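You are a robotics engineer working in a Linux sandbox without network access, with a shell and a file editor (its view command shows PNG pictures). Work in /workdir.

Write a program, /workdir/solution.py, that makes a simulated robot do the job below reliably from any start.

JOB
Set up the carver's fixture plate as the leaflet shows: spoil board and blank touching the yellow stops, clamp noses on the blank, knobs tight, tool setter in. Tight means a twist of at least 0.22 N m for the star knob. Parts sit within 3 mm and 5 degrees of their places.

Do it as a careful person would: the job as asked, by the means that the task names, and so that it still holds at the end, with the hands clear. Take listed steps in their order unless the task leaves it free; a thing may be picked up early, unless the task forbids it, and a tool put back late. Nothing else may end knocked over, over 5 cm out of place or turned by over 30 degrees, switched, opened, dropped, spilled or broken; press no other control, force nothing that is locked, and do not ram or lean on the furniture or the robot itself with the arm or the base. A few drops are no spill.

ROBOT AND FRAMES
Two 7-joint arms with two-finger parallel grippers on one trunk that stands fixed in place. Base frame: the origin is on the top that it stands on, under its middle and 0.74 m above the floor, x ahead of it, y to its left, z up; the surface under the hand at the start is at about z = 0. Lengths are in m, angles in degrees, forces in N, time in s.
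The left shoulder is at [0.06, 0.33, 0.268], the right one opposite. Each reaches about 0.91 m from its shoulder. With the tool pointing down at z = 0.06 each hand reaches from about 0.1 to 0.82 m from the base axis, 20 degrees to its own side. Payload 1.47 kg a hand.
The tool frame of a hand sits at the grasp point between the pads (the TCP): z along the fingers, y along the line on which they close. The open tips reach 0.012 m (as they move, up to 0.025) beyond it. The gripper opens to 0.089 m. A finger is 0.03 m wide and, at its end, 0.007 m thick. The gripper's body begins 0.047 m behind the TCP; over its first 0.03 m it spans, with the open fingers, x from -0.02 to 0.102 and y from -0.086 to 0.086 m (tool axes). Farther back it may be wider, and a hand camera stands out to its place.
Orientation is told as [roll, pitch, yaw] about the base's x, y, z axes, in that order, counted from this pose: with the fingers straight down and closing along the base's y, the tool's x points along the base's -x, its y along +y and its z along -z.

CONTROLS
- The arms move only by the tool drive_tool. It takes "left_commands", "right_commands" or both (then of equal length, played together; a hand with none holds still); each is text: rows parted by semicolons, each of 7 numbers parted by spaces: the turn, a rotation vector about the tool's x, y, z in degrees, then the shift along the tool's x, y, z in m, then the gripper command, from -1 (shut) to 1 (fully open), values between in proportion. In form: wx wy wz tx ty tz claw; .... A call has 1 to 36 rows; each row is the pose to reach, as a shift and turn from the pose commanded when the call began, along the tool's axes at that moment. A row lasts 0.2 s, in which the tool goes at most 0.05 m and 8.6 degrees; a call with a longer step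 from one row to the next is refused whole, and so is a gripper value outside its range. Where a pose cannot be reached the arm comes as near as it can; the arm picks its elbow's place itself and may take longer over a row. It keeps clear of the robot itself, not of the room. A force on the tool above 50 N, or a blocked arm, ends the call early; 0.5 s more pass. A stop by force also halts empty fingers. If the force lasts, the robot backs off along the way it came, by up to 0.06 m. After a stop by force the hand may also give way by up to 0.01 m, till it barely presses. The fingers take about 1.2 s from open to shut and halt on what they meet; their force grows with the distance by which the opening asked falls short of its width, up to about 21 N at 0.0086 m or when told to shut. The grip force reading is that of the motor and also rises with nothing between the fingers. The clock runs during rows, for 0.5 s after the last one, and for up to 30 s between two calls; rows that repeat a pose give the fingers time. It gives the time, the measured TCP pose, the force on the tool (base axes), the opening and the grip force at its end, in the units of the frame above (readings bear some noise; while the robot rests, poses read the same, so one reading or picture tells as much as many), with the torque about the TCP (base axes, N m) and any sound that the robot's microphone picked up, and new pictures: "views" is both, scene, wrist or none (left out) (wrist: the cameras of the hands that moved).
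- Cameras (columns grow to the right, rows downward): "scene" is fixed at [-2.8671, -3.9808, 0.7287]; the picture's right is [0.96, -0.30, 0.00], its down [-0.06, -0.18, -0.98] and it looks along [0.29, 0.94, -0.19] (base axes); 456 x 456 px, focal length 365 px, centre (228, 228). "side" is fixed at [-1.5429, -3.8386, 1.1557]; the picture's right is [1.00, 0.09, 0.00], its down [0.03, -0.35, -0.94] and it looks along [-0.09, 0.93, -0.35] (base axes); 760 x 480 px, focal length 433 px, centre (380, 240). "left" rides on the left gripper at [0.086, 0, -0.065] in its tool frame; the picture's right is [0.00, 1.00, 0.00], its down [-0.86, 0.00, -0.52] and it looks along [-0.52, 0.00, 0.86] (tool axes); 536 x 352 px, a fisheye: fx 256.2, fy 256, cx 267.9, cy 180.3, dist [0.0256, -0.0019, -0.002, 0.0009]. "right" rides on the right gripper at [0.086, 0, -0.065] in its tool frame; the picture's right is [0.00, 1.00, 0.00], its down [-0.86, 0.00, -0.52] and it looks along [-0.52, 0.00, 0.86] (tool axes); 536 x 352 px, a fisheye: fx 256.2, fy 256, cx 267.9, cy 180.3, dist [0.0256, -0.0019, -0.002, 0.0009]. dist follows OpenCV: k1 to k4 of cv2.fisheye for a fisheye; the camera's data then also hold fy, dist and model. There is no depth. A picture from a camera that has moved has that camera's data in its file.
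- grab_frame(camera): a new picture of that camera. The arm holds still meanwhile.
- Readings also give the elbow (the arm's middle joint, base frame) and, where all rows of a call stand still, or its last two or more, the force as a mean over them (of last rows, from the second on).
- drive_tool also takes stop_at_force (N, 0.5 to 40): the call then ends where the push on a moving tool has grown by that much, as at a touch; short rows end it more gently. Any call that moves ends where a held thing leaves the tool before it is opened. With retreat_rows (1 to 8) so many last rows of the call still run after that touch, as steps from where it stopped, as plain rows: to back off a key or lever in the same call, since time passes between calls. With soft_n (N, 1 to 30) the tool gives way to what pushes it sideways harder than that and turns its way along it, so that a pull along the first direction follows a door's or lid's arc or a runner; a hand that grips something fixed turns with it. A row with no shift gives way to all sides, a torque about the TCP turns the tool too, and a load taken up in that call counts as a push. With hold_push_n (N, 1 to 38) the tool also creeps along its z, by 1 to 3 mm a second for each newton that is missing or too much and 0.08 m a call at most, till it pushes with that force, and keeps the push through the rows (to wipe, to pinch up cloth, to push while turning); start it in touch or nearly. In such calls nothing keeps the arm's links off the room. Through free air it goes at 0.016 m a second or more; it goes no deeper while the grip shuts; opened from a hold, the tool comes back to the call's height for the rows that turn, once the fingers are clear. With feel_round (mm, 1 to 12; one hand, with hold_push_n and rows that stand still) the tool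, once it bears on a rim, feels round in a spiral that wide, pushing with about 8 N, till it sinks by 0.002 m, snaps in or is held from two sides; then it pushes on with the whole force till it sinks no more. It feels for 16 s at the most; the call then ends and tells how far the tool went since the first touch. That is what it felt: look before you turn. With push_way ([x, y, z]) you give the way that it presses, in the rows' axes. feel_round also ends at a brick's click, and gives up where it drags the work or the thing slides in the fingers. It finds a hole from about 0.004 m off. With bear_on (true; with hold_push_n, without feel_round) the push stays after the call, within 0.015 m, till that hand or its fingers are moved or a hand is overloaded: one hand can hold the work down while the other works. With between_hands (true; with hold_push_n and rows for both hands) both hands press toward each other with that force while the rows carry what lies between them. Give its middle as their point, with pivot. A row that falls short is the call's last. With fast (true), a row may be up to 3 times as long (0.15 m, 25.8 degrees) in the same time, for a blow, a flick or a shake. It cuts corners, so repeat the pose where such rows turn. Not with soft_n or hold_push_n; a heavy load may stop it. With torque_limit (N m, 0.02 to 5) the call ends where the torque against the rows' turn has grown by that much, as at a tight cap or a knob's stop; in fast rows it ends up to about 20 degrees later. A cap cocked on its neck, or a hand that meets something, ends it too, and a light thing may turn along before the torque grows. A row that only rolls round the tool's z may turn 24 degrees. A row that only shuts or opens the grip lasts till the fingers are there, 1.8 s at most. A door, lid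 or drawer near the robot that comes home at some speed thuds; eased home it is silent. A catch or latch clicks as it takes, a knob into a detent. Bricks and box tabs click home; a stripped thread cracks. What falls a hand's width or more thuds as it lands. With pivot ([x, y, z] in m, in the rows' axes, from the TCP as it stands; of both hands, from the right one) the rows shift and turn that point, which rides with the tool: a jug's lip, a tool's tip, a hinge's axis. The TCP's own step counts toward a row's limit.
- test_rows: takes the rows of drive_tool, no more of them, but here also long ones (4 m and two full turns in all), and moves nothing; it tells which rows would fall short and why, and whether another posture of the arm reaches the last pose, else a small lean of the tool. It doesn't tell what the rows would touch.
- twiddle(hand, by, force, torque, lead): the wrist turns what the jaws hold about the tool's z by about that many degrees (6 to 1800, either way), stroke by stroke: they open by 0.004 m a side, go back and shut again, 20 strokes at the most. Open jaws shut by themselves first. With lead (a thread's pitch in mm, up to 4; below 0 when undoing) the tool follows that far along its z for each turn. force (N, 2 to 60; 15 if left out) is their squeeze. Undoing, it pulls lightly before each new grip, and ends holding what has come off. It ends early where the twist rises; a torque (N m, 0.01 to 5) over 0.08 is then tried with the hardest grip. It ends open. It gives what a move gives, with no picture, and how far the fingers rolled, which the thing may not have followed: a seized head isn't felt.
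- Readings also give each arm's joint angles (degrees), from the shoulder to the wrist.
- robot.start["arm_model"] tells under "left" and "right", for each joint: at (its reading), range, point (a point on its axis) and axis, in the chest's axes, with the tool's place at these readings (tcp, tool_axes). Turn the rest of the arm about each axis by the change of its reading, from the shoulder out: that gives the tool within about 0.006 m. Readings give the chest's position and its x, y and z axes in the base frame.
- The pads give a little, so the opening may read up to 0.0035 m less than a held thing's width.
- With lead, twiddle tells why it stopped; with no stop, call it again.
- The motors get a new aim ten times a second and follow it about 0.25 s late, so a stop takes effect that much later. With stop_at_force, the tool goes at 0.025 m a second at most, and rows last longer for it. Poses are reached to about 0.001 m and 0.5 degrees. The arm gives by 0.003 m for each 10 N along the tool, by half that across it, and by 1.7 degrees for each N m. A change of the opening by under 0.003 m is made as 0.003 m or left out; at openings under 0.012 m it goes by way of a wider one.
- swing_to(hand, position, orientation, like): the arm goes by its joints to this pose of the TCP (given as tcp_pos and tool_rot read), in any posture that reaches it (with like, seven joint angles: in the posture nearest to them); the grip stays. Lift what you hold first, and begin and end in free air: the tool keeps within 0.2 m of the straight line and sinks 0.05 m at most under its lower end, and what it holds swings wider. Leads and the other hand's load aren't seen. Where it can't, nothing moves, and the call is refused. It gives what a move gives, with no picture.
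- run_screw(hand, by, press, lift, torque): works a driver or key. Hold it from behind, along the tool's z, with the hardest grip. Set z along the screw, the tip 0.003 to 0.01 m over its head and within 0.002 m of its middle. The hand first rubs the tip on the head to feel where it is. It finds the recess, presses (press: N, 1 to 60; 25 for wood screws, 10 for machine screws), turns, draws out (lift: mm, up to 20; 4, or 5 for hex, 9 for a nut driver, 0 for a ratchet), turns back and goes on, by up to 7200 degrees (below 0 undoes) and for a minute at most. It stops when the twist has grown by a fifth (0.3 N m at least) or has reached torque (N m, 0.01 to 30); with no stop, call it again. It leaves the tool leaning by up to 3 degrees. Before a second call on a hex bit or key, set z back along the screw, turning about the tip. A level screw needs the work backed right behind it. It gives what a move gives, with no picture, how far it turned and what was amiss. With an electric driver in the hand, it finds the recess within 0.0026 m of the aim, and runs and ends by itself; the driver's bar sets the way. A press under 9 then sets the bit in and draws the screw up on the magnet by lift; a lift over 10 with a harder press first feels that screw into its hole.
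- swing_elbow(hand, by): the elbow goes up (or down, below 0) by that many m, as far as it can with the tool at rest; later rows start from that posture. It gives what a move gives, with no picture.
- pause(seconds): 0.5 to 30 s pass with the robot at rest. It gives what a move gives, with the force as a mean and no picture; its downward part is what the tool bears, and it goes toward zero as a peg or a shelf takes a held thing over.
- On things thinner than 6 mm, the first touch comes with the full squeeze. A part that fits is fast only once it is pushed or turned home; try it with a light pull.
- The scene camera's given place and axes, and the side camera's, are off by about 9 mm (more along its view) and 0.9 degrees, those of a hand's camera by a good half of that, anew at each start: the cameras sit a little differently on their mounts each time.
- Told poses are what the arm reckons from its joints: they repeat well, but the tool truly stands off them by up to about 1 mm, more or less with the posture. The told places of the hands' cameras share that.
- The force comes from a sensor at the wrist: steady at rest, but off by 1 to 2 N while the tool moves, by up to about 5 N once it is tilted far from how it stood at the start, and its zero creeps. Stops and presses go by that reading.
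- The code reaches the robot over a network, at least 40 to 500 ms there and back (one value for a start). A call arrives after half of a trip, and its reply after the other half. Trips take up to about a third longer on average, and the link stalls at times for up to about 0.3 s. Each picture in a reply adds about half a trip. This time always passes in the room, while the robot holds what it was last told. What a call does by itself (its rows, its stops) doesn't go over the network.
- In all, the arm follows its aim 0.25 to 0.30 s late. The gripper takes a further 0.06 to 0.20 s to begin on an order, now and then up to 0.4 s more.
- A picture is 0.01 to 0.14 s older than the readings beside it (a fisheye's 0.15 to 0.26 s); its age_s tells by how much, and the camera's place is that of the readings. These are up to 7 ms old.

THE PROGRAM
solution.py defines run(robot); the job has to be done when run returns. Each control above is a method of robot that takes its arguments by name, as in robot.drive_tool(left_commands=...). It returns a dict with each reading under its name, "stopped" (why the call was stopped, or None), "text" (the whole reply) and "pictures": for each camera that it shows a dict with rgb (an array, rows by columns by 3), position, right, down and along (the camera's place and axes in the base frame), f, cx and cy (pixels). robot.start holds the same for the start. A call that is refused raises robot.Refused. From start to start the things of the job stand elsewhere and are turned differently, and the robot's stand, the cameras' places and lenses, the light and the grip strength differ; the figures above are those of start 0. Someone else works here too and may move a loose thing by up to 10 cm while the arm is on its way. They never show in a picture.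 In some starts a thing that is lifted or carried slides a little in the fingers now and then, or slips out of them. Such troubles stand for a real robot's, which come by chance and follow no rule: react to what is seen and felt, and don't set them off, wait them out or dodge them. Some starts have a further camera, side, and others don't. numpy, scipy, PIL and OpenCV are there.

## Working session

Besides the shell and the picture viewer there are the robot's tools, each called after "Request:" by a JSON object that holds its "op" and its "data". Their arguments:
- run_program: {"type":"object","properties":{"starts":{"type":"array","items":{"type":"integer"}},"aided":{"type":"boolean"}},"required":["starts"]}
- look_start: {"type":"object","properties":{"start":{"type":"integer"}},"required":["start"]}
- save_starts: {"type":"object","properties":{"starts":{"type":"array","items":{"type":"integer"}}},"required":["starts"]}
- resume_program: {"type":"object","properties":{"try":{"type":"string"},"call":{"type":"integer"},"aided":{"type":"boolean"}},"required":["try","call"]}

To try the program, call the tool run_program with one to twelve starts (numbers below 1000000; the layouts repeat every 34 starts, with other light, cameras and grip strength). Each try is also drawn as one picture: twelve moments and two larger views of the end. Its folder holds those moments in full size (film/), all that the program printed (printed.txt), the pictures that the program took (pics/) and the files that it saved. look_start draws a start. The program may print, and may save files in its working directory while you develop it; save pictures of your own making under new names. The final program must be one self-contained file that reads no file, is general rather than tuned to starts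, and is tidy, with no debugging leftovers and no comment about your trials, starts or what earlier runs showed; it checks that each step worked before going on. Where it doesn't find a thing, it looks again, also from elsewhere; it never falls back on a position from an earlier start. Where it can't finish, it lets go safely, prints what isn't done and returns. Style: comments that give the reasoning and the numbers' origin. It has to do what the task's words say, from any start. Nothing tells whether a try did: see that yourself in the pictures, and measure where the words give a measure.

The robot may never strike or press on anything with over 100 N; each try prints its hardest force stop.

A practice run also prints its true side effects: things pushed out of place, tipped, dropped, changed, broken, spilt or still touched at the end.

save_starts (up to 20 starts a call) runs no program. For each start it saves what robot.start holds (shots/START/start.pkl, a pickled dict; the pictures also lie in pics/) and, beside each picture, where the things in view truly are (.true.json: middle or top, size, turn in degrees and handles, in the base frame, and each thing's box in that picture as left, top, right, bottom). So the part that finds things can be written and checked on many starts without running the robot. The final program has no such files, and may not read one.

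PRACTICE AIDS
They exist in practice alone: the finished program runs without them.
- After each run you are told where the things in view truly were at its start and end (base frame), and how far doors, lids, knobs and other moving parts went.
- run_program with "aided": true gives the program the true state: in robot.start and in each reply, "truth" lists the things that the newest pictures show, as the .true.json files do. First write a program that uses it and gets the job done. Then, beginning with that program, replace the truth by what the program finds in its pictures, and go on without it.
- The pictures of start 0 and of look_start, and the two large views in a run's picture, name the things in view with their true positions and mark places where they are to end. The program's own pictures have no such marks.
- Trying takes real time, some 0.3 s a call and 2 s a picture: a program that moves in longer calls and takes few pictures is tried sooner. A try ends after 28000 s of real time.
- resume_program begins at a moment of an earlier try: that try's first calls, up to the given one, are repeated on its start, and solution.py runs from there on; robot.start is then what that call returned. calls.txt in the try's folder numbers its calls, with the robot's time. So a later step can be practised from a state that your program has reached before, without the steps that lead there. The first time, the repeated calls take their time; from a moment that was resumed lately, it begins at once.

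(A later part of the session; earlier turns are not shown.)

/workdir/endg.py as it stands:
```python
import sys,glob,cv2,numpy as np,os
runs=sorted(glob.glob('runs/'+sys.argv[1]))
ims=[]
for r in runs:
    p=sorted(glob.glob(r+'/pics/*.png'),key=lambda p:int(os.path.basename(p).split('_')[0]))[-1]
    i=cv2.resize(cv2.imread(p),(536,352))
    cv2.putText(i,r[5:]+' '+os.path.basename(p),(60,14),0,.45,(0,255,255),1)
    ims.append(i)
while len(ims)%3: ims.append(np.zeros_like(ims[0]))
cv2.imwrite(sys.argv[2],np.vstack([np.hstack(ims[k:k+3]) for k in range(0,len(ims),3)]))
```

Request:
{"op": "run_program", "data": {"starts": [558,559,560,561,562,563,564,565]}}

```text
start 558: the program ran to its end; ended at 1474 s after 505 calls; force stops 0; side effects: none; picture: runs/050_start558/film.png
truly, at the start (base frame, m): yellow stop middle [0.444, 0.397, 0.018], turned 16.0 degrees; red heel post middle [0.31, 0.394, 0.021], turned 93.0 degrees; blue strap clamp middle [0.39, -0.226, 0.005], turned -64.0 degrees; yellow stop middle [0.499, 0.115, 0.018], turned 66.0 degrees; red heel post middle [0.539, 0.301, 0.021], turned -21.0 degrees; blue strap clamp middle [0.478, -0.281, 0.005], turned 165.0 degrees; yellow stop middle [0.539, 0.253, 0.018], turned -32.0 degrees; red heel post middle [0.481, 0.052, 0.011], turned 89.0 degrees; blue strap clamp middle [0.244, -0.259, 0.005], turned -163.0 degrees; spoil board middle [0.181, 0.253, 0.005], turned -98.0 degrees; thick carving blank middle [0.357, 0.27, 0.009], turned -88.0 degrees; green tool setter middle [0.407, -0.453, 0.016], turned 178.0 degrees; star knob middle [0.271, -0.5, 0.012], turned -14.0 degrees; star knob middle [0.185, -0.132, 0.012], turned -61.0 degrees; star knob middle [0.491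, -0.044, 0.012], turned -146.0 degrees; leaflet middle [0.633, -0.051, 0.133], turned -90.0 degrees
truly, at the end (base frame, m): yellow stop middle [0.333, 0.097, 0.023], turned -99.0 degrees; red heel post middle [0.421, -0.002, 0.026], turned 9.0 degrees; blue strap clamp middle [0.392, -0.003, 0.051], turned 90.0 degrees; yellow stop middle [0.37, 0.048, 0.023], turned 11.0 degrees; blue strap clamp middle [0.274, -0.05, 0.051], turned -90.0 degrees; yellow stop middle [0.37, -0.052, 0.023], turned -101.0 degrees; red heel post middle [0.245, -0.05, 0.026], turned 98.0 degrees; blue strap clamp middle [0.273, 0.046, 0.051], turned -90.0 degrees; thick carving blank middle [0.334, -0.001, 0.037], turned -90.0 degrees; green tool setter middle [0.403, -0.109, 0.026], turned 128.0 degrees; star knob middle [0.283, -0.05, 0.067], turned -138.0 degrees; star knob middle [0.383, -0.002, 0.067], turned 16.0 degrees; star knob middle [0.283, 0.046, 0.067], turned -30.0 degrees
spoil board: there is no room to set it down as it is held.
red heel post: the fingers did not close on it.
The fixture is set up.

start 559: the program ran to its end; ended at 1283 s after 381 calls; force stops 0; side effects: none; picture: runs/050_start559/film.png
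truly, at the start (base frame, m): yellow stop middle [0.489, 0.345, 0.018], turned -159.0 degrees; red heel post middle [0.184, 0.293, 0.021], turned -64.0 degrees; blue strap clamp middle [0.101, 0.078, 0.005], turned -134.0 degrees; yellow stop middle [0.466, 0.598, 0.018], turned -122.0 degrees; red heel post middle [0.476, 0.191, 0.021], turned 7.0 degrees; blue strap clamp middle [0.42, -0.233, 0.005], turned -68.0 degrees; yellow stop middle [0.142, 0.231, 0.018], turned -133.0 degrees; red heel post middle [0.572, 0.425, 0.021], turned 35.0 degrees; blue strap clamp middle [0.206, -0.138, 0.005], turned -67.0 degrees; spoil board middle [0.153, 0.529, 0.005], turned 129.0 degrees; thick carving blank middle [0.322, 0.521, 0.009], turned -87.0 degrees; green tool setter middle [0.339, -0.24, 0.016], turned 62.0 degrees; star knob middle [0.285, -0.032, 0.012], turned -23.0 degrees; star knob middle [0.392, -0.308, 0.012], turned -158.0 degrees; star knob middle [0.351, -0.118, 0.012], turned -52.0 degrees; drilled post block middle [0.453, 0.473, 0.01], turned -90.0 degrees
truly, at the end (base frame, m): yellow stop middle [0.37, 0.248, 0.023], turned 146.0 degrees; red heel post middle [0.245, 0.246, 0.026], turned -59.0 degrees; blue strap clamp middle [0.393, 0.198, 0.051], turned 90.0 degrees; yellow stop middle [0.333, 0.297, 0.023], turned 153.0 degrees; red heel post middle [0.245, 0.15, 0.026], turned -44.0 degrees; blue strap clamp middle [0.274, 0.15, 0.051], turned -90.0 degrees; yellow stop middle [0.37, 0.148, 0.023], turned -141.0 degrees; red heel post middle [0.421, 0.198, 0.026], turned -74.0 degrees; blue strap clamp middle [0.275, 0.246, 0.051], turned -90.0 degrees; thick carving blank middle [0.334, 0.198, 0.037], turned -90.0 degrees; green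 tool setter middle [0.403, 0.09, 0.026], turned -123.0 degrees; star knob middle [0.383, 0.198, 0.067], turned 142.0 degrees; star knob middle [0.283, 0.246, 0.067], turned -13.0 degrees; star knob middle [0.283, 0.15, 0.067], turned 88.0 degrees
The fixture is set up.

start 560: the program ran to its end; ended at 1278 s after 442 calls; force stops 0; side effects: none; picture: runs/050_start560/film.png
truly, at the start (base frame, m): yellow stop middle [0.154, 0.052, 0.018], turned 21.0 degrees; red heel post middle [0.222, 0.154, 0.021], turned 1.0 degrees; blue strap clamp middle [0.331, -0.365, 0.005], turned -38.0 degrees; yellow stop middle [0.576, 0.262, 0.018], turned -117.0 degrees; red heel post middle [0.275, 0.291, 0.021], turned -72.0 degrees; blue strap clamp middle [0.539, -0.506, 0.005], turned -31.0 degrees; yellow stop middle [0.49, 0.296, 0.018], turned 54.0 degrees; red heel post middle [0.329, 0.078, 0.011], turned -180.0 degrees; blue strap clamp middle [0.447, -0.296, 0.005], turned 9.0 degrees; spoil board middle [0.158, 0.168, 0.005], turned -93.0 degrees; thick carving blank middle [0.351, 0.232, 0.009], turned -88.0 degrees; green tool setter middle [0.187, -0.338, 0.016], turned -106.0 degrees; star knob middle [0.467, -0.124, 0.012], turned 64.0 degrees; star knob middle [0.342, -0.469, 0.012], turned 118.0 degrees; star knob middle [0.385, -0.553, 0.012], turned 39.0 degrees; leaflet middle [0.619, -0.165, 0.133], turned -93.0 degrees
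truly, at the end (base frame, m): yellow stop middle [0.37, -0.152, 0.023], turned -29.0 degrees; red heel post middle [0.245, -0.054, 0.026], turned -33.0 degrees; blue strap clamp middle [0.392, -0.102, 0.051], turned 90.0 degrees; yellow stop middle [0.333, -0.003, 0.023], turned 168.0 degrees; blue strap clamp middle [0.274, -0.15, 0.051], turned -90.0 degrees; yellow stop middle [0.37, -0.052, 0.023], turned -56.0 degrees; red heel post middle [0.245, -0.15, 0.026], turned 138.0 degrees; blue strap clamp middle [0.275, -0.054, 0.051], turned -90.0 degrees; spoil board middle [0.334, -0.101, 0.023], turned 90.0 degrees; thick carving blank middle [0.334, -0.101, 0.037], turned -90.0 degrees; green tool setter middle [0.402, -0.211, 0.026], turned -91.0 degrees; star knob middle [0.383, -0.102, 0.067], turned -176.0 degrees; star knob middle [0.283, -0.15, 0.067], turned -154.0 degrees; star knob middle [0.283, -0.054, 0.067], turned -90.0 degrees
red heel post: it did not come up with the hand.
The fixture is set up.

start 561: the program ran to its end; ended at 1297 s after 402 calls; force stops 0; side effects: none; picture: runs/050_start561/film.png
truly, at the start (base frame, m): yellow stop middle [0.595, 0.12, 0.018], turned -84.0 degrees; red heel post middle [0.073, 0.182, 0.021], turned -52.0 degrees; blue strap clamp middle [0.228, -0.293, 0.005], turned -104.0 degrees; yellow stop middle [0.193, -0.002, 0.018], turned 154.0 degrees; red heel post middle [0.487, -0.115, 0.021], turned 0.0 degrees; blue strap clamp middle [0.296, -0.561, 0.005], turned -144.0 degrees; yellow stop middle [0.484, 0.055, 0.018], turned -138.0 degrees; red heel post middle [0.432, 0.063, 0.021], turned 55.0 degrees; blue strap clamp middle [0.075, -0.478, 0.005], turned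 14.0 degrees; spoil board middle [0.258, 0.173, 0.005], turned -89.0 degrees; thick carving blank middle [0.335, 0.182, 0.009], turned -93.0 degrees; green tool setter middle [0.194, -0.589, 0.016], turned 101.0 degrees; star knob middle [0.489, -0.01, 0.012], turned 171.0 degrees; star knob middle [0.16, -0.084, 0.012], turned -71.0 degrees; star knob middle [0.308, -0.311, 0.012], turned -63.0 degrees; drilled post block middle [0.453, 0.173, 0.01], turned -90.0 degrees
truly, at the end (base frame, m): yellow stop middle [0.37, -0.052, 0.023], turned -169.0 degrees; red heel post middle [0.245, -0.054, 0.026], turned -160.0 degrees; blue strap clamp middle [0.392, -0.102, 0.051], turned 90.0 degrees; yellow stop middle [0.37, -0.152, 0.023], turned 79.0 degrees; red heel post middle [0.245, -0.15, 0.026], turned -10.0 degrees; blue strap clamp middle [0.273, -0.054, 0.051], turned -90.0 degrees; yellow stop middle [0.333, -0.003, 0.023], turned -94.0 degrees; blue strap clamp middle [0.273, -0.15, 0.051], turned -90.0 degrees; spoil board middle [0.334, -0.101, 0.023], turned -90.0 degrees; thick carving blank middle [0.334, -0.102, 0.037], turned -90.0 degrees; green tool setter middle [0.404, -0.21, 0.026], turned -79.0 degrees; star knob middle [0.283, -0.15, 0.067], turned -110.0 degrees; star knob middle [0.383, -0.102, 0.067], turned 78.0 degrees; star knob middle [0.283, -0.054, 0.067], turned 105.0 degrees
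The fixture is set up.

start 562: the program ran to its end; ended at 1406 s after 502 calls; force stops 0; side effects: none; picture: runs/050_start562/film.png
truly, at the start (base frame, m): yellow stop middle [0.399, 0.113, 0.018], turned -29.0 degrees; red heel post middle [0.354, 0.422, 0.021], turned -142.0 degrees; blue strap clamp middle [0.18, -0.454, 0.005], turned -48.0 degrees; yellow stop middle [0.189, 0.298, 0.018], turned 7.0 degrees; red heel post middle [0.539, 0.311, 0.011], turned 82.0 degrees; blue strap clamp middle [0.499, -0.433, 0.005], turned -108.0 degrees; yellow stop middle [0.095, -0.028, 0.018], turned -160.0 degrees; red heel post middle [0.451, -0.016, 0.021], turned -111.0 degrees; blue strap clamp middle [0.425, -0.158, 0.005], turned -149.0 degrees; spoil board middle [0.209, 0.23, 0.005], turned -104.0 degrees; thick carving blank middle [0.32, 0.255, 0.009], turned -90.0 degrees; green tool setter middle [0.195, -0.251, 0.016], turned 87.0 degrees; star knob middle [0.305, -0.344, 0.012], turned -90.0 degrees; star knob middle [0.092, -0.436, 0.012], turned 27.0 degrees; star knob middle [0.407, -0.317, 0.012], turned 144.0 degrees; leaflet middle [0.582, -0.084, 0.133], turned -91.0 degrees
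truly, at the end (base frame, m): yellow stop middle [0.283, 0.047, 0.023], turned -31.0 degrees; red heel post middle [0.371, -0.052, 0.026], turned 163.0 degrees; blue strap clamp middle [0.224, -0.1, 0.051], turned -90.0 degrees; yellow stop middle [0.32, -0.002, 0.023], turned 101.0 degrees; blue strap clamp middle [0.224, -0.004, 0.051], turned -90.0 degrees; yellow stop middle [0.32, -0.102, 0.023], turned -129.0 degrees; red heel post middle [0.195, -0.004, 0.026], turned 26.0 degrees; blue strap clamp middle [0.343, -0.052, 0.051], turned 90.0 degrees; spoil board middle [0.284, -0.051, 0.023], turned 90.0 degrees; thick carving blank middle [0.284, -0.051, 0.037], turned -90.0 degrees; green tool setter middle [0.353, -0.16, 0.026], turned 77.0 degrees; star knob middle [0.233, -0.004, 0.067], turned 3.0 degrees; star knob middle [0.233, -0.1, 0.067], turned -124.0 degrees; star knob middle [0.333, -0.052, 0.067], turned -31.0 degrees
The fixture is set up.

start 563: the program ran to its end; ended at 1561 s after 549 calls; force stops 0; side effects: none; picture: runs/050_start563/film.png
truly, at the start (base frame, m): yellow stop middle [0.595, 0.344, 0.018], turned -89.0 degrees; red heel post middle [0.535, 0.44, 0.021], turned 7.0 degrees; blue strap clamp middle [0.398, -0.139, 0.005], turned 63.0 degrees; yellow stop middle [0.472, 0.471, 0.018], turned -144.0 degrees; red heel post middle [0.439, 0.139, 0.021], turned -64.0 degrees; blue strap clamp middle [0.254, -0.303, 0.005], turned 89.0 degrees; yellow stop middle [0.416, 0.245, 0.018], turned -106.0 degrees; red heel post middle [0.154, 0.317, 0.021], turned 163.0 degrees; blue strap clamp middle [0.091, -0.074, 0.005], turned -138.0 degrees; spoil board middle [0.282, 0.548, 0.005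], turned 25.0 degrees; thick carving blank middle [0.274, 0.369, 0.009], turned -94.0 degrees; green tool setter middle [0.287, -0.101, 0.016], turned -155.0 degrees; star knob middle [0.166, -0.139, 0.012], turned -2.0 degrees; star knob middle [0.131, -0.23, 0.012], turned 97.0 degrees; star knob middle [0.126, 0.007, 0.012], turned 2.0 degrees; drilled post block middle [0.403, 0.373, 0.01], turned -90.0 degrees
truly, at the end (base frame, m): yellow stop middle [0.32, 0.048, 0.023], turned 160.0 degrees; red heel post middle [0.371, 0.098, 0.026], turned -20.0 degrees; blue strap clamp middle [0.342, 0.097, 0.051], turned 90.0 degrees; yellow stop middle [0.283, 0.197, 0.023], turned -155.0 degrees; red heel post middle [0.195, 0.146, 0.026], turned -91.0 degrees; blue strap clamp middle [0.223, 0.049, 0.051], turned -90.0 degrees; yellow stop middle [0.32, 0.148, 0.023], turned -124.0 degrees; red heel post middle [0.195, 0.05, 0.026], turned 105.0 degrees; blue strap clamp middle [0.224, 0.146, 0.051], turned -90.0 degrees; spoil board middle [0.284, 0.099, 0.023], turned -90.0 degrees; thick carving blank middle [0.284, 0.098, 0.037], turned -90.0 degrees; green tool setter middle [0.353, -0.01, 0.026], turned 114.0 degrees; star knob middle [0.333, 0.098, 0.067], turned 167.0 degrees; star knob middle [0.233, 0.05, 0.067], turned -38.0 degrees; star knob middle [0.233, 0.146, 0.067], turned -158.0 degrees
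yellow stop: it did not come up with the hand.
spoil board: the fingers did not close on it.
blank: it did not come up with the hand.
The fixture is set up.

start 564: the program ran to its end; ended at 1273 s after 427 calls; force stops 0; side effects: none; picture: runs/050_start564/film.png
truly, at the start (base frame, m): yellow stop middle [0.671, 0.222, 0.018], turned -164.0 degrees; red heel post middle [0.614, 0.128, 0.021], turned -83.0 degrees; blue strap clamp middle [0.327, -0.335, 0.005], turned 141.0 degrees; yellow stop middle [0.133, 0.036, 0.018], turned 49.0 degrees; red heel post middle [0.155, 0.207, 0.021], turned 153.0 degrees; blue strap clamp middle [0.25, -0.562, 0.005], turned 112.0 degrees; yellow stop middle [0.581, 0.248, 0.018], turned 101.0 degrees; red heel post middle [0.542, 0.161, 0.021], turned -71.0 degrees; blue strap clamp middle [0.543, -0.471, 0.005], turned -116.0 degrees; spoil board middle [0.261, 0.16, 0.005], turned -90.0 degrees; thick carving blank middle [0.349, 0.182, 0.009], turned -96.0 degrees; green tool setter middle [0.319, -0.482, 0.016], turned -138.0 degrees; star knob middle [0.472, -0.398, 0.012], turned -126.0 degrees; star knob middle [0.155, -0.235, 0.012], turned 122.0 degrees; star knob middle [0.399, -0.422, 0.012], turned 7.0 degrees; drilled post block middle [0.453, 0.173, 0.01], turned -90.0 degrees
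truly, at the end (base frame, m): red heel post middle [0.421, -0.102, 0.026], turned -138.0 degrees; blue strap clamp middle [0.391, -0.102, 0.051], turned 90.0 degrees; yellow stop middle [0.37, -0.152, 0.023], turned 3.0 degrees; red heel post middle [0.245, -0.15, 0.026], turned 83.0 degrees; blue strap clamp middle [0.275, -0.15, 0.051], turned -91.0 degrees; yellow stop middle [0.37, -0.052, 0.023], turned 38.0 degrees; red heel post middle [0.245, -0.054, 0.026], turned -95.0 degrees; blue strap clamp middle [0.274, -0.053, 0.051], turned -90.0 degrees; spoil board middle [0.334, -0.101, 0.023], turned -90.0 degrees; thick carving blank middle [0.334, -0.102, 0.037], turned -90.0 degrees; green tool setter middle [0.403, -0.209, 0.026], turned 18.0 degrees; star knob middle [0.383, -0.102, 0.067], turned 123.0 degrees; star knob middle [0.283, -0.15, 0.067], turned -123.0 degrees; star knob middle [0.283, -0.054, 0.067], turned -121.0 degrees
The fixture is set up.

start 565: the program ran to its end; ended at 1352 s after 447 calls; force stops 0; side effects: none; picture: runs/050_start565/film.png
truly, at the start (base frame, m): yellow stop middle [0.292, 0.108, 0.018], turned -30.0 degrees; red heel post middle [0.111, 0.149, 0.021], turned -32.0 degrees; blue strap clamp middle [0.327, -0.279, 0.005], turned -102.0 degrees; yellow stop middle [0.498, 0.31, 0.018], turned 127.0 degrees; red heel post middle [0.477, -0.165, 0.021], turned -17.0 degrees; blue strap clamp middle [0.175, -0.192, 0.005], turned 173.0 degrees; yellow stop middle [0.49, 0.023, 0.008], turned 102.0 degrees; red heel post middle [0.486, 0.353, 0.021], turned -61.0 degrees; blue strap clamp middle [0.229, -0.489, 0.005], turned 114.0 degrees; spoil board middle [0.227, 0.142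, 0.005], turned -131.0 degrees; thick carving blank middle [0.357, 0.168, 0.009], turned -87.0 degrees; green tool setter middle [0.442, -0.349, 0.016], turned -10.0 degrees; star knob middle [0.485, -0.253, 0.012], turned 77.0 degrees; star knob middle [0.475, -0.038, 0.012], turned 83.0 degrees; star knob middle [0.252, -0.348, 0.012], turned -82.0 degrees; drilled post block middle [0.453, 0.173, 0.01], turned -90.0 degrees
truly, at the end (base frame, m): yellow stop middle [0.37, -0.052, 0.023], turned -56.0 degrees; red heel post middle [0.245, -0.054, 0.026], turned -132.0 degrees; blue strap clamp middle [0.274, -0.054, 0.051], turned -90.0 degrees; yellow stop middle [0.333, -0.003, 0.023], turned -22.0 degrees; red heel post middle [0.245, -0.15, 0.026], turned 37.0 degrees; blue strap clamp middle [0.393, -0.103, 0.051], turned 90.0 degrees; yellow stop middle [0.37, -0.152, 0.023], turned 18.0 degrees; blue strap clamp middle [0.274, -0.15, 0.051], turned -90.0 degrees; spoil board middle [0.334, -0.102, 0.023], turned -90.0 degrees; thick carving blank middle [0.334, -0.102, 0.037], turned -90.0 degrees; green tool setter middle [0.404, -0.209, 0.026], turned 133.0 degrees; star knob middle [0.283, -0.15, 0.067], turned 176.0 degrees; star knob middle [0.283, -0.054, 0.067], turned -179.0 degrees; star knob middle [0.383, -0.102, 0.067], turned 18.0 degrees
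blank: the fingers met something beside it.
The fixture is set up.
```

```bash
cd /workdir && export OMP_NUM_THREADS=1 && python3 endg.py '050_*' v/e.png; ls runs/050_start558 runs/050_start558/film | head -40
```

```text
runs/050_start558:
calls.txt
film
film.png
pics
printed.txt
solution.py

runs/050_start558/film:
00_0s.png
01_49s.png
02_92s.png
03_149s.png
04_210s.png
05_329s.png
06_456s.png
07_660s.png
08_774s.png
09_993s.png
10_1187s.png
11_1474s.png
```

View /workdir/v/e.png

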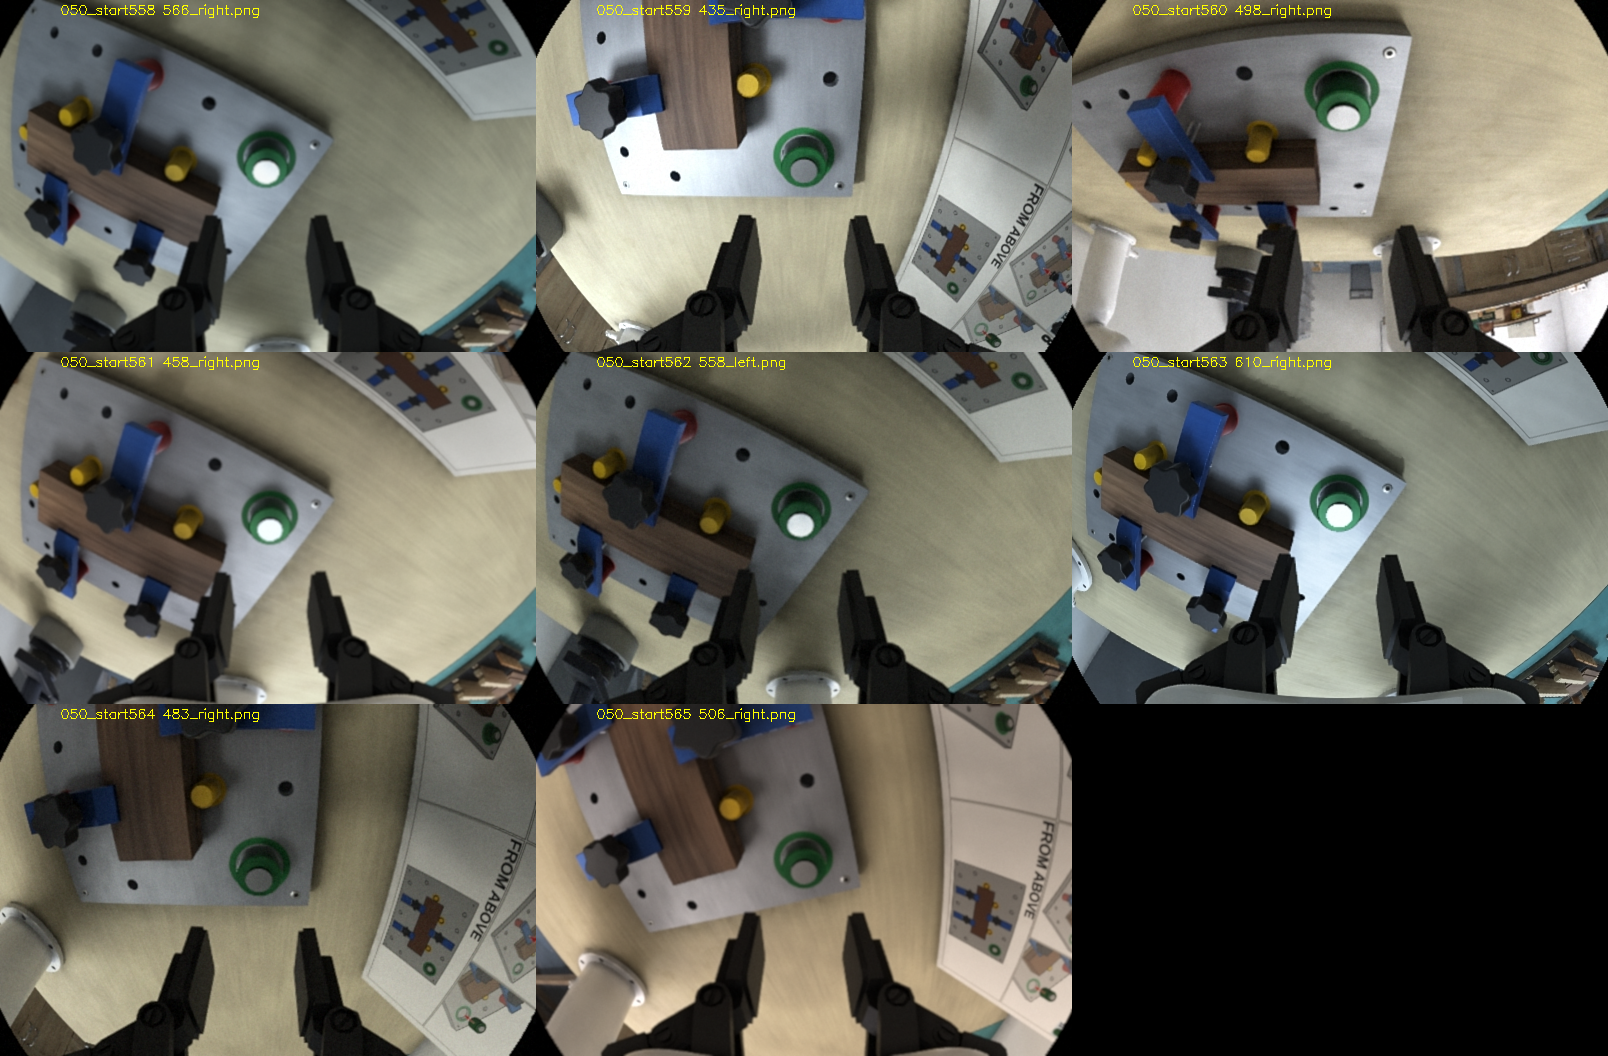

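View /workdir/runs/050_start563/film.png

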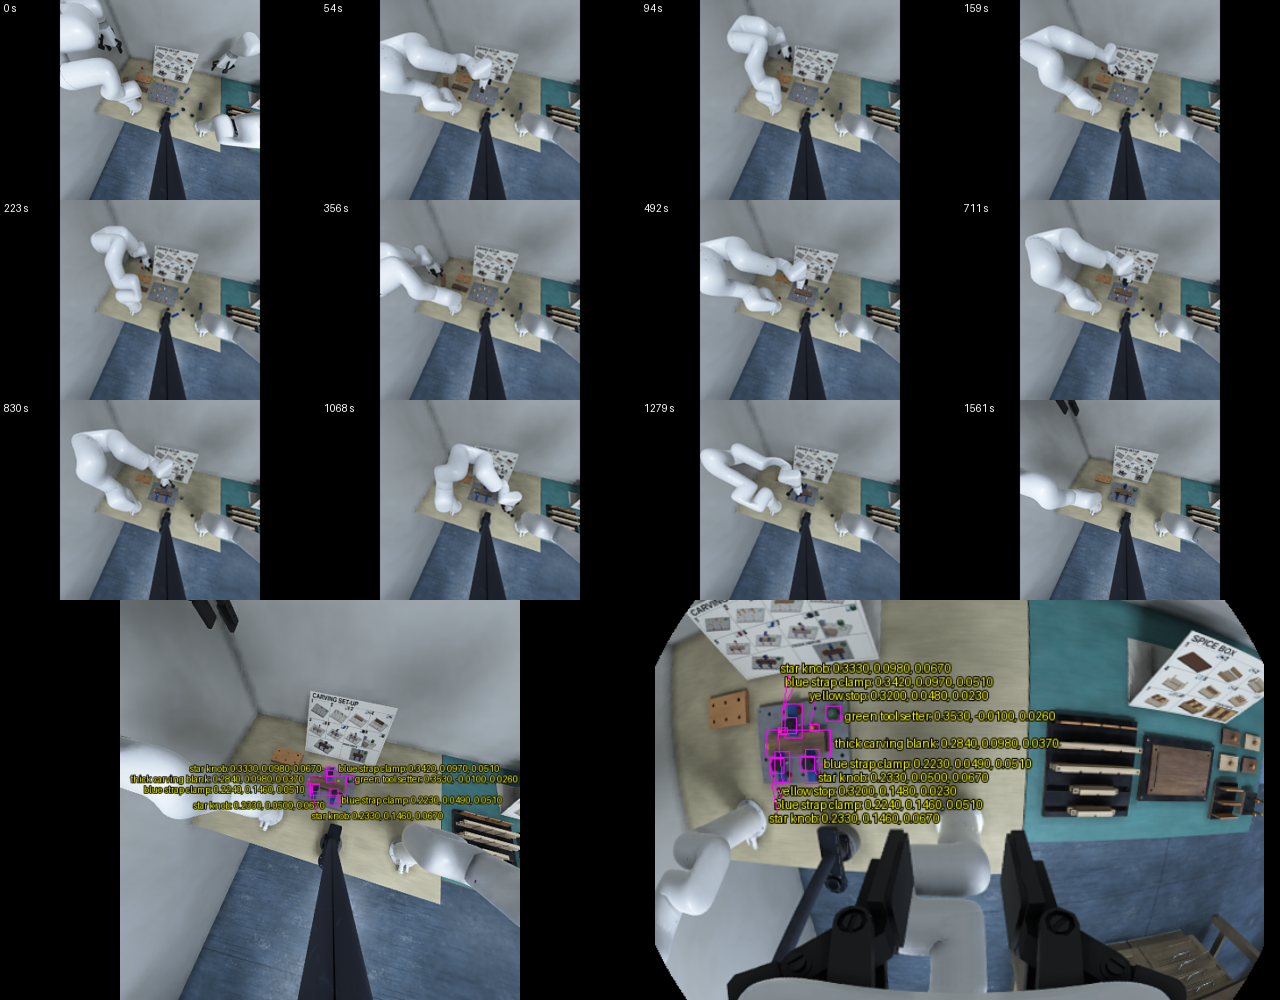

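Request:
{"op": "run_program", "data": {"starts": [600,601,602,603,604,605,606,607]}}

```text
start 600: the program ran to its end; ended at 1376 s after 424 calls; force stops 0; side effects: none; picture: runs/051_start600/film.png
truly, at the start (base frame, m): yellow stop middle [0.297, 0.064, 0.018], turned 93.0 degrees; red heel post middle [0.408, 0.317, 0.021], turned 15.0 degrees; blue strap clamp middle [0.134, -0.153, 0.005], turned -23.0 degrees; yellow stop middle [0.452, -0.133, 0.018], turned 61.0 degrees; red heel post middle [0.58, 0.223, 0.021], turned 100.0 degrees; blue strap clamp middle [0.235, -0.286, 0.005], turned 70.0 degrees; yellow stop middle [0.294, 0.182, 0.018], turned -89.0 degrees; red heel post middle [0.472, 0.297, 0.021], turned 49.0 degrees; blue strap clamp middle [0.218, -0.544, 0.005], turned -94.0 degrees; spoil board middle [0.148, 0.141, 0.005], turned 59.0 degrees; thick carving blank middle [0.351, 0.194, 0.009], turned -89.0 degrees; green tool setter middle [0.253, -0.412, 0.016], turned -53.0 degrees; star knob middle [0.475, -0.019, 0.012], turned -156.0 degrees; star knob middle [0.486, -0.568, 0.012], turned 90.0 degrees; star knob middle [0.47, -0.258, 0.012], turned 141.0 degrees; leaflet middle [0.625, -0.067, 0.133], turned -90.0 degrees
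truly, at the end (base frame, m): yellow stop middle [0.37, -0.152, 0.023], turned -78.0 degrees; red heel post middle [0.245, -0.149, 0.026], turned -30.0 degrees; blue strap clamp middle [0.392, -0.102, 0.051], turned 90.0 degrees; yellow stop middle [0.37, -0.052, 0.023], turned 94.0 degrees; blue strap clamp middle [0.273, -0.053, 0.051], turned -90.0 degrees; yellow stop middle [0.333, -0.004, 0.023], turned -18.0 degrees; red heel post middle [0.245, -0.054, 0.026], turned -12.0 degrees; blue strap clamp middle [0.275, -0.15, 0.051], turned -91.0 degrees; spoil board middle [0.334, -0.102, 0.023], turned 90.0 degrees; thick carving blank middle [0.334, -0.102, 0.037], turned -90.0 degrees; green tool setter middle [0.403, -0.211, 0.026], turned 54.0 degrees; star knob middle [0.383, -0.102, 0.067], turned -61.0 degrees; star knob middle [0.283, -0.15, 0.067], turned -137.0 degrees; star knob middle [0.283, -0.054, 0.067], turned -77.0 degrees
spoil board: the fingers met something beside it.
The fixture is set up.

start 601: the program ran to its end; ended at 1456 s after 451 calls; force stops 0; side effects: none; picture: runs/051_start601/film.png
truly, at the start (base frame, m): yellow stop middle [0.244, 0.229, 0.018], turned -59.0 degrees; red heel post middle [0.289, 0.251, 0.021], turned 174.0 degrees; blue strap clamp middle [0.484, -0.124, 0.005], turned -178.0 degrees; yellow stop middle [0.491, -0.008, 0.018], turned 152.0 degrees; red heel post middle [0.492, 0.394, 0.021], turned -27.0 degrees; blue strap clamp middle [0.152, -0.258, 0.005], turned 83.0 degrees; yellow stop middle [0.185, 0.251, 0.018], turned 121.0 degrees; red heel post middle [0.134, 0.086, 0.021], turned -25.0 degrees; blue strap clamp middle [0.219, -0.373, 0.005], turned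 -101.0 degrees; spoil board middle [0.078, 0.163, 0.005], turned 129.0 degrees; thick carving blank middle [0.346, 0.273, 0.009], turned -91.0 degrees; green tool setter middle [0.525, -0.418, 0.016], turned -163.0 degrees; star knob middle [0.392, -0.404, 0.012], turned 64.0 degrees; star knob middle [0.179, -0.175, 0.012], turned -172.0 degrees; star knob middle [0.448, -0.304, 0.012], turned 78.0 degrees; leaflet middle [0.622, -0.032, 0.133], turned -90.0 degrees
truly, at the end (base frame, m): yellow stop middle [0.333, 0.097, 0.023], turned -55.0 degrees; red heel post middle [0.245, 0.046, 0.026], turned 136.0 degrees; blue strap clamp middle [0.274, 0.046, 0.051], turned -90.0 degrees; yellow stop middle [0.37, -0.052, 0.023], turned 169.0 degrees; red heel post middle [0.421, -0.002, 0.026], turned -104.0 degrees; blue strap clamp middle [0.393, -0.002, 0.051], turned 90.0 degrees; yellow stop middle [0.37, 0.048, 0.023], turned 147.0 degrees; blue strap clamp middle [0.274, -0.05, 0.051], turned -90.0 degrees; spoil board middle [0.334, -0.002, 0.023], turned -90.0 degrees; thick carving blank middle [0.334, -0.002, 0.037], turned -90.0 degrees; green tool setter middle [0.403, -0.109, 0.026], turned -59.0 degrees; star knob middle [0.283, -0.05, 0.067], turned -109.0 degrees; star knob middle [0.383, -0.002, 0.067], turned -15.0 degrees; star knob middle [0.283, 0.046, 0.067], turned -136.0 degrees
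spoil board: it leans a stop over.
The fixture is set up.

start 602: the program ran to its end; ended at 1373 s after 482 calls; force stops 0; side effects: none; picture: runs/051_start602/film.png
truly, at the start (base frame, m): yellow stop middle [0.551, 0.327, 0.018], turned 32.0 degrees; red heel post middle [0.37, 0.277, 0.021], turned 113.0 degrees; blue strap clamp middle [0.296, -0.172, 0.005], turned 176.0 degrees; yellow stop middle [0.481, 0.157, 0.018], turned 17.0 degrees; red heel post middle [0.445, 0.529, 0.021], turned 87.0 degrees; blue strap clamp middle [0.479, -0.043, 0.005], turned 154.0 degrees; yellow stop middle [0.261, 0.334, 0.018], turned 91.0 degrees; red heel post middle [0.479, 0.22, 0.011], turned 88.0 degrees; blue strap clamp middle [0.321, -0.376, 0.005], turned 115.0 degrees; spoil board middle [0.176, 0.35, 0.005], turned -83.0 degrees; thick carving blank middle [0.338, 0.4, 0.009], turned -99.0 degrees; green tool setter middle [0.343, -0.255, 0.016], turned 19.0 degrees; star knob middle [0.458, -0.166, 0.012], turned -88.0 degrees; star knob middle [0.561, -0.208, 0.012], turned -145.0 degrees; star knob middle [0.283, -0.288, 0.012], turned -153.0 degrees; leaflet middle [0.622, 0.068, 0.133], turned -90.0 degrees
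truly, at the end (base frame, m): red heel post middle [0.245, 0.146, 0.026], turned 101.0 degrees; blue strap clamp middle [0.393, 0.098, 0.051], turned 90.0 degrees; yellow stop middle [0.37, 0.048, 0.023], turned 52.0 degrees; red heel post middle [0.421, 0.098, 0.026], turned 51.0 degrees; blue strap clamp middle [0.273, 0.146, 0.051], turned -90.0 degrees; yellow stop middle [0.37, 0.148, 0.023], turned 101.0 degrees; blue strap clamp middle [0.273, 0.05, 0.051], turned -90.0 degrees; spoil board middle [0.334, 0.099, 0.023], turned -90.0 degrees; thick carving blank middle [0.334, 0.098, 0.037], turned -90.0 degrees; green tool setter middle [0.403, -0.011, 0.026], turned 13.0 degrees; star knob middle [0.383, 0.098, 0.067], turned 27.0 degrees; star knob middle [0.283, 0.146, 0.067], turned 43.0 degrees; star knob middle [0.283, 0.05, 0.067], turned -51.0 degrees
spoil board: there is no room to set it down as it is held.
The fixture is set up.

start 603: the program ran to its end; ended at 1423 s after 494 calls; force stops 0; side effects: none; picture: runs/051_start603/film.png
truly, at the start (base frame, m): yellow stop middle [0.16, 0.14, 0.018], turned -5.0 degrees; red heel post middle [0.546, 0.28, 0.021], turned 22.0 degrees; blue strap clamp middle [0.139, -0.126, 0.005], turned 105.0 degrees; yellow stop middle [0.194, 0.297, 0.018], turned 82.0 degrees; red heel post middle [0.431, 0.217, 0.011], turned -4.0 degrees; blue strap clamp middle [0.179, 0.052, 0.005], turned 160.0 degrees; yellow stop middle [0.502, 0.196, 0.018], turned 60.0 degrees; red heel post middle [0.496, -0.014, 0.021], turned 32.0 degrees; blue strap clamp middle [0.333, -0.283, 0.005], turned 128.0 degrees; spoil board middle [0.264, 0.339, 0.005], turned -94.0 degrees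; thick carving blank middle [0.351, 0.429, 0.009], turned 95.0 degrees; green tool setter middle [0.264, -0.178, 0.016], turned -107.0 degrees; star knob middle [0.454, -0.149, 0.012], turned 109.0 degrees; star knob middle [0.423, -0.252, 0.012], turned 76.0 degrees; star knob middle [0.253, -0.413, 0.012], turned 65.0 degrees; drilled post block middle [0.456, 0.341, 0.01], turned -92.0 degrees
truly, at the end (base frame, m): yellow stop middle [0.333, 0.147, 0.023], turned -25.0 degrees; red heel post middle [0.245, 0.096, 0.026], turned 121.0 degrees; blue strap clamp middle [0.274, 0.096, 0.051], turned -90.0 degrees; yellow stop middle [0.37, 0.098, 0.023], turned 123.0 degrees; blue strap clamp middle [0.392, 0.048, 0.051], turned 90.0 degrees; yellow stop middle [0.37, -0.002, 0.023], turned 2.0 degrees; red heel post middle [0.421, 0.048, 0.026], turned 20.0 degrees; blue strap clamp middle [0.274, 0.0, 0.051], turned -90.0 degrees; spoil board middle [0.334, 0.049, 0.023], turned 90.0 degrees; thick carving blank middle [0.334, 0.048, 0.037], turned -90.0 degrees; green tool setter middle [0.404, -0.06, 0.026], turned -149.0 degrees; star knob middle [0.383, 0.048, 0.067], turned -147.0 degrees; star knob middle [0.283, 0.096, 0.067], turned -74.0 degrees; star knob middle [0.283, 0.0, 0.067], turned 117.0 degrees
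red heel post: the fingers did not close on it.
The fixture is set up.

start 604: the program ran to its end; ended at 1476 s after 450 calls; force stops 0; side effects: none; picture: runs/051_start604/film.png
truly, at the start (base frame, m): yellow stop middle [0.277, 0.287, 0.018], turned -128.0 degrees; red heel post middle [0.541, 0.475, 0.021], turned -11.0 degrees; blue strap clamp middle [0.481, 0.152, 0.005], turned -150.0 degrees; yellow stop middle [0.589, 0.302, 0.018], turned -166.0 degrees; red heel post middle [0.167, 0.279, 0.011], turned 61.0 degrees; blue strap clamp middle [0.149, 0.067, 0.005], turned 57.0 degrees; yellow stop middle [0.285, 0.368, 0.018], turned 93.0 degrees; red heel post middle [0.545, 0.308, 0.021], turned -92.0 degrees; blue strap clamp middle [0.529, -0.321, 0.005], turned -94.0 degrees; spoil board middle [0.476, 0.521, 0.005], turned 167.0 degrees; thick carving blank middle [0.275, 0.503, 0.009], turned -95.0 degrees; green tool setter middle [0.343, -0.095, 0.016], turned -159.0 degrees; star knob middle [0.274, -0.306, 0.012], turned 8.0 degrees; star knob middle [0.441, -0.333, 0.012], turned -123.0 degrees; star knob middle [0.49, -0.189, 0.012], turned -105.0 degrees; drilled post block middle [0.453, 0.373, 0.01], turned -90.0 degrees
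truly, at the end (base frame, m): yellow stop middle [0.37, 0.048, 0.023], turned -101.0 degrees; red heel post middle [0.421, 0.098, 0.026], turned -65.0 degrees; blue strap clamp middle [0.392, 0.099, 0.051], turned 88.0 degrees; red heel post middle [0.245, 0.05, 0.026], turned 121.0 degrees; blue strap clamp middle [0.274, 0.05, 0.051], turned -90.0 degrees; yellow stop middle [0.37, 0.148, 0.023], turned 122.0 degrees; red heel post middle [0.245, 0.146, 0.026], turned -165.0 degrees; blue strap clamp middle [0.275, 0.146, 0.051], turned -90.0 degrees; spoil board middle [0.334, 0.099, 0.023], turned 90.0 degrees; thick carving blank middle [0.334, 0.099, 0.037], turned -90.0 degrees; green tool setter middle [0.403, -0.01, 0.026], turned -166.0 degrees; star knob middle [0.283, 0.05, 0.067], turned 73.0 degrees; star knob middle [0.383, 0.098, 0.067], turned 15.0 degrees; star knob middle [0.283, 0.146, 0.067], turned 75.0 degrees
spoil board: the fingers met something beside it.
The fixture is set up.

start 605: the program ran to its end; ended at 1439 s after 501 calls; force stops 0; side effects: none; picture: runs/051_start605/film.png
truly, at the start (base frame, m): yellow stop middle [0.342, 0.163, 0.008], turned -4.0 degrees; red heel post middle [0.43, 0.103, 0.021], turned -66.0 degrees; blue strap clamp middle [0.311, -0.254, 0.005], turned 163.0 degrees; yellow stop middle [0.586, 0.299, 0.018], turned 131.0 degrees; red heel post middle [0.201, 0.201, 0.021], turned -61.0 degrees; blue strap clamp middle [0.444, -0.394, 0.005], turned 80.0 degrees; yellow stop middle [0.206, 0.261, 0.018], turned 170.0 degrees; red heel post middle [0.529, 0.342, 0.021], turned -45.0 degrees; blue strap clamp middle [0.227, -0.229, 0.005], turned 45.0 degrees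; spoil board middle [0.067, 0.197, 0.005], turned 2.0 degrees; thick carving blank middle [0.29, 0.299, 0.009], turned -90.0 degrees; green tool setter middle [0.373, -0.341, 0.016], turned 3.0 degrees; star knob middle [0.232, -0.499, 0.012], turned -51.0 degrees; star knob middle [0.211, -0.357, 0.012], turned -38.0 degrees; star knob middle [0.287, -0.402, 0.012], turned -108.0 degrees; leaflet middle [0.566, -0.055, 0.133], turned -88.0 degrees
truly, at the end (base frame, m): yellow stop middle [0.32, -0.052, 0.023], turned 123.0 degrees; red heel post middle [0.195, -0.05, 0.026], turned -46.0 degrees; blue strap clamp middle [0.225, 0.046, 0.051], turned -90.0 degrees; yellow stop middle [0.283, 0.097, 0.023], turned 145.0 degrees; red heel post middle [0.195, 0.046, 0.026], turned -18.0 degrees; blue strap clamp middle [0.223, -0.05, 0.051], turned -90.0 degrees; yellow stop middle [0.32, 0.049, 0.023], turned 124.0 degrees; red heel post middle [0.371, -0.002, 0.026], turned -78.0 degrees; blue strap clamp middle [0.342, -0.001, 0.051], turned 89.0 degrees; spoil board middle [0.284, -0.001, 0.023], turned 90.0 degrees; thick carving blank middle [0.284, -0.002, 0.037], turned -90.0 degrees; green tool setter middle [0.353, -0.11, 0.026], turned 106.0 degrees; star knob middle [0.333, -0.002, 0.067], turned -163.0 degrees; star knob middle [0.233, -0.05, 0.067], turned 11.0 degrees; star knob middle [0.233, 0.046, 0.067], turned -89.0 degrees
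spoil board: there is no room to set it down as it is held.
tool setter: it did not come up with the hand.
The fixture is set up.

start 606: the program ran to its end; ended at 1324 s after 450 calls; force stops 0; side effects: none; picture: runs/051_start606/film.png
truly, at the start (base frame, m): yellow stop middle [0.115, -0.03, 0.018], turned 137.0 degrees; red heel post middle [0.098, 0.042, 0.021], turned 162.0 degrees; blue strap clamp middle [0.149, -0.23, 0.005], turned 44.0 degrees; yellow stop middle [0.139, 0.049, 0.018], turned -135.0 degrees; red heel post middle [0.239, 0.11, 0.021], turned 150.0 degrees; blue strap clamp middle [0.194, -0.546, 0.005], turned -1.0 degrees; yellow stop middle [0.566, 0.069, 0.018], turned -165.0 degrees; red heel post middle [0.34, 0.32, 0.021], turned 145.0 degrees; blue strap clamp middle [0.447, -0.406, 0.005], turned -26.0 degrees; spoil board middle [0.254, 0.204, 0.005], turned -91.0 degrees; thick carving blank middle [0.344, 0.188, 0.009], turned -99.0 degrees; green tool setter middle [0.083, -0.444, 0.016], turned 75.0 degrees; star knob middle [0.377, -0.29, 0.012], turned 3.0 degrees; star knob middle [0.343, -0.372, 0.012], turned -40.0 degrees; star knob middle [0.427, -0.508, 0.012], turned 116.0 degrees; drilled post block middle [0.453, 0.173, 0.01], turned -90.0 degrees
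truly, at the end (base frame, m): yellow stop middle [0.37, -0.052, 0.023], turned 176.0 degrees; red heel post middle [0.245, -0.15, 0.026], turned 128.0 degrees; blue strap clamp middle [0.274, -0.15, 0.051], turned -89.0 degrees; red heel post middle [0.245, -0.054, 0.026], turned 175.0 degrees; blue strap clamp middle [0.273, -0.054, 0.051], turned -90.0 degrees; yellow stop middle [0.37, -0.151, 0.023], turned 136.0 degrees; red heel post middle [0.421, -0.102, 0.026], turned 129.0 degrees; blue strap clamp middle [0.393, -0.101, 0.051], turned 89.0 degrees; spoil board middle [0.334, -0.101, 0.023], turned -90.0 degrees; thick carving blank middle [0.334, -0.102, 0.037], turned -90.0 degrees; green tool setter middle [0.403, -0.21, 0.026], turned 169.0 degrees; star knob middle [0.383, -0.102, 0.067], turned 153.0 degrees; star knob middle [0.283, -0.054, 0.067], turned 147.0 degrees; star knob middle [0.283, -0.15, 0.067], turned -125.0 degrees
The fixture is set up.

start 607: the program ran to its end; ended at 1476 s after 521 calls; force stops 0; side effects: none; picture: runs/051_start607/film.png
truly, at the start (base frame, m): yellow stop middle [0.559, 0.237, 0.018], turned -150.0 degrees; red heel post middle [0.442, 0.331, 0.021], turned 4.0 degrees; blue strap clamp middle [0.24, -0.579, 0.005], turned 127.0 degrees; yellow stop middle [0.451, -0.017, 0.018], turned 37.0 degrees; red heel post middle [0.514, 0.335, 0.021], turned 173.0 degrees; blue strap clamp middle [0.465, -0.389, 0.005], turned -158.0 degrees; yellow stop middle [0.473, 0.294, 0.018], turned -4.0 degrees; red heel post middle [0.475, 0.032, 0.021], turned -171.0 degrees; blue strap clamp middle [0.273, -0.399, 0.005], turned 164.0 degrees; spoil board middle [0.151, 0.177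, 0.005], turned 100.0 degrees; thick carving blank middle [0.338, 0.201, 0.009], turned -87.0 degrees; green tool setter middle [0.198, -0.311, 0.016], turned 173.0 degrees; star knob middle [0.148, -0.201, 0.012], turned -122.0 degrees; star knob middle [0.386, -0.341, 0.012], turned 17.0 degrees; star knob middle [0.257, -0.293, 0.012], turned 134.0 degrees; leaflet middle [0.622, -0.09, 0.133], turned -89.0 degrees
truly, at the end (base frame, m): red heel post middle [0.245, -0.15, 0.026], turned -152.0 degrees; blue strap clamp middle [0.274, -0.15, 0.051], turned -90.0 degrees; blue strap clamp middle [0.273, -0.054, 0.051], turned -90.0 degrees; yellow stop middle [0.37, -0.052, 0.023], turned -79.0 degrees; red heel post middle [0.245, -0.054, 0.026], turned 162.0 degrees; blue strap clamp middle [0.393, -0.102, 0.051], turned 90.0 degrees; spoil board middle [0.334, -0.101, 0.023], turned 90.0 degrees; thick carving blank middle [0.334, -0.101, 0.037], turned -90.0 degrees; green tool setter middle [0.404, -0.21, 0.026], turned -165.0 degrees; star knob middle [0.283, -0.15, 0.067], turned -123.0 degrees; star knob middle [0.283, -0.054, 0.067], turned -164.0 degrees; star knob middle [0.383, -0.102, 0.067], turned -74.0 degrees
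spoil board: the hand met something on its way down.
tool setter: the hand met something on its way down.
tool setter: it is no longer where it was.
tool setter: swing_to was refused: it found no way there; nothing moved.
The fixture is set up.
```

```bash
cd /workdir && export OMP_NUM_THREADS=1 && python3 endg.py '051_*' v/e.png; cat runs/051_start607/printed.txt; tail -95 runs/051_start607/calls.txt | cut -c1-220; ls runs/051_start607/pics | grep png | sort -n | tail -16; cat pv.py
```

```text
spoil board: the hand met something on its way down.
tool setter: the hand met something on its way down.
tool setter: it is no longer where it was.
tool setter: swing_to was refused: it found no way there; nothing moved.
The fixture is set up.
426 1276.8 s twiddle
427 1289.4 s twiddle
428 1290.7 s drive_tool
429 1291.8 s drive_tool
430 1292.9 s drive_tool
431 1296.4 s swing_to
432 1298.2 s swing_to
433 1300.5 s swing_to
434 1302.0 s drive_tool
435 1303.1 s drive_tool
436 1305.1 s swing_to
437 1305.2 s test_rows
438 1309.6 s drive_tool
439 1311.3 s drive_tool
440 1313.0 s drive_tool
441 1314.3 s drive_tool
442 1315.9 s drive_tool
443 1317.4 s drive_tool
444 1319.0 s swing_to
445 1320.1 s drive_tool
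446 1320.4 s test_rows
447 1322.7 s drive_tool
448 1323.7 s drive_tool
449 1325.4 s drive_tool
450 1326.5 s drive_tool
451 1329.1 s swing_to
452 1330.2 s drive_tool
453 1333.3 s swing_to
454 1335.2 s swing_to
455 1336.3 s drive_tool
456 1339.2 s swing_to
457 1341.4 s swing_to
458 1342.6 s swing_to
459 1343.7 s drive_tool
460 1347.5 s swing_to
461 1349.7 s swing_to
462 1352.5 s swing_to
463 1353.6 s drive_tool
464 1358.0 s swing_to
465 1359.5 s drive_tool
466 1360.6 s drive_tool
467 1363.6 s swing_to
468 1364.7 s drive_tool
469 1366.6 s drive_tool
470 1367.7 s drive_tool
471 1371.8 s swing_to
472 1372.9 s drive_tool
473 1378.5 s swing_to
474 1379.6 s drive_tool
475 1385.7 s swing_to
476 1386.9 s drive_tool
477 1391.0 s swing_to
478 1392.1 s drive_tool
479 1396.6 s swing_to
480 1396.8 s test_rows
481 1401.1 s drive_tool
482 1402.8 s drive_tool
483 1404.5 s drive_tool
484 1405.6 s drive_tool
485 1407.2 s drive_tool
486 1408.9 s drive_tool
487 1411.7 s swing_to
488 1413.4 s swing_to
489 1414.5 s drive_tool
490 1417.0 s swing_to
491 1419.2 s swing_to
492 1420.3 s drive_tool
493 1420.6 s test_rows
494 1425.5 s drive_tool
495 1428.5 s drive_tool
496 1430.0 s drive_tool
497 1431.9 s drive_tool
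498 1433.0 s drive_tool
499 1435.9 s swing_to
500 1437.7 s swing_to
501 1440.8 s swing_to
502 1442.1 s drive_tool
503 1443.2 s drive_tool
504 1444.5 s swing_to
505 1444.7 s test_rows
506 1449.0 s drive_tool
507 1450.7 s drive_tool
508 1452.4 s drive_tool
509 1453.5 s drive_tool
510 1455.2 s drive_tool
511 1456.7 s drive_tool
512 1459.7 s swing_to
513 1460.8 s drive_tool
514 1461.1 s test_rows
515 1465.4 s drive_tool
516 1468.9 s drive_tool
517 1470.5 s drive_tool
518 1472.0 s drive_tool
519 1473.1 s drive_tool
520 1476.2 s swing_to
520_left.png
523_left.png
525_left.png
527_left.png
529_left.png
531_left.png
534_left.png
536_left.png
542_left.png
548_left.png
551_left.png
557_left.png
562_right.png
568_right.png
573_right.png
579_right.png
# python3 pv.py run i j k ... -> v/p.png of wrist pictures at or before those calls (rotated 180)
from lib import *
log=load(sys.argv[1]);ims=[]
for i in map(int,sys.argv[2:]):
    while not (isinstance(log[i][2],dict) and log[i][2]['pictures']):i-=1
    p=next(iter(log[i][2]['pictures'].values()));im=np.ascontiguousarray(p['rgb'][::-1,::-1,::-1])
    cv2.putText(im,str(i),(4,16),0,.6,(0,255,255),2);ims.append(im)
sheet('v/p.png',ims,min(3,len(ims)) if len(ims)!=4 else 2)
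```

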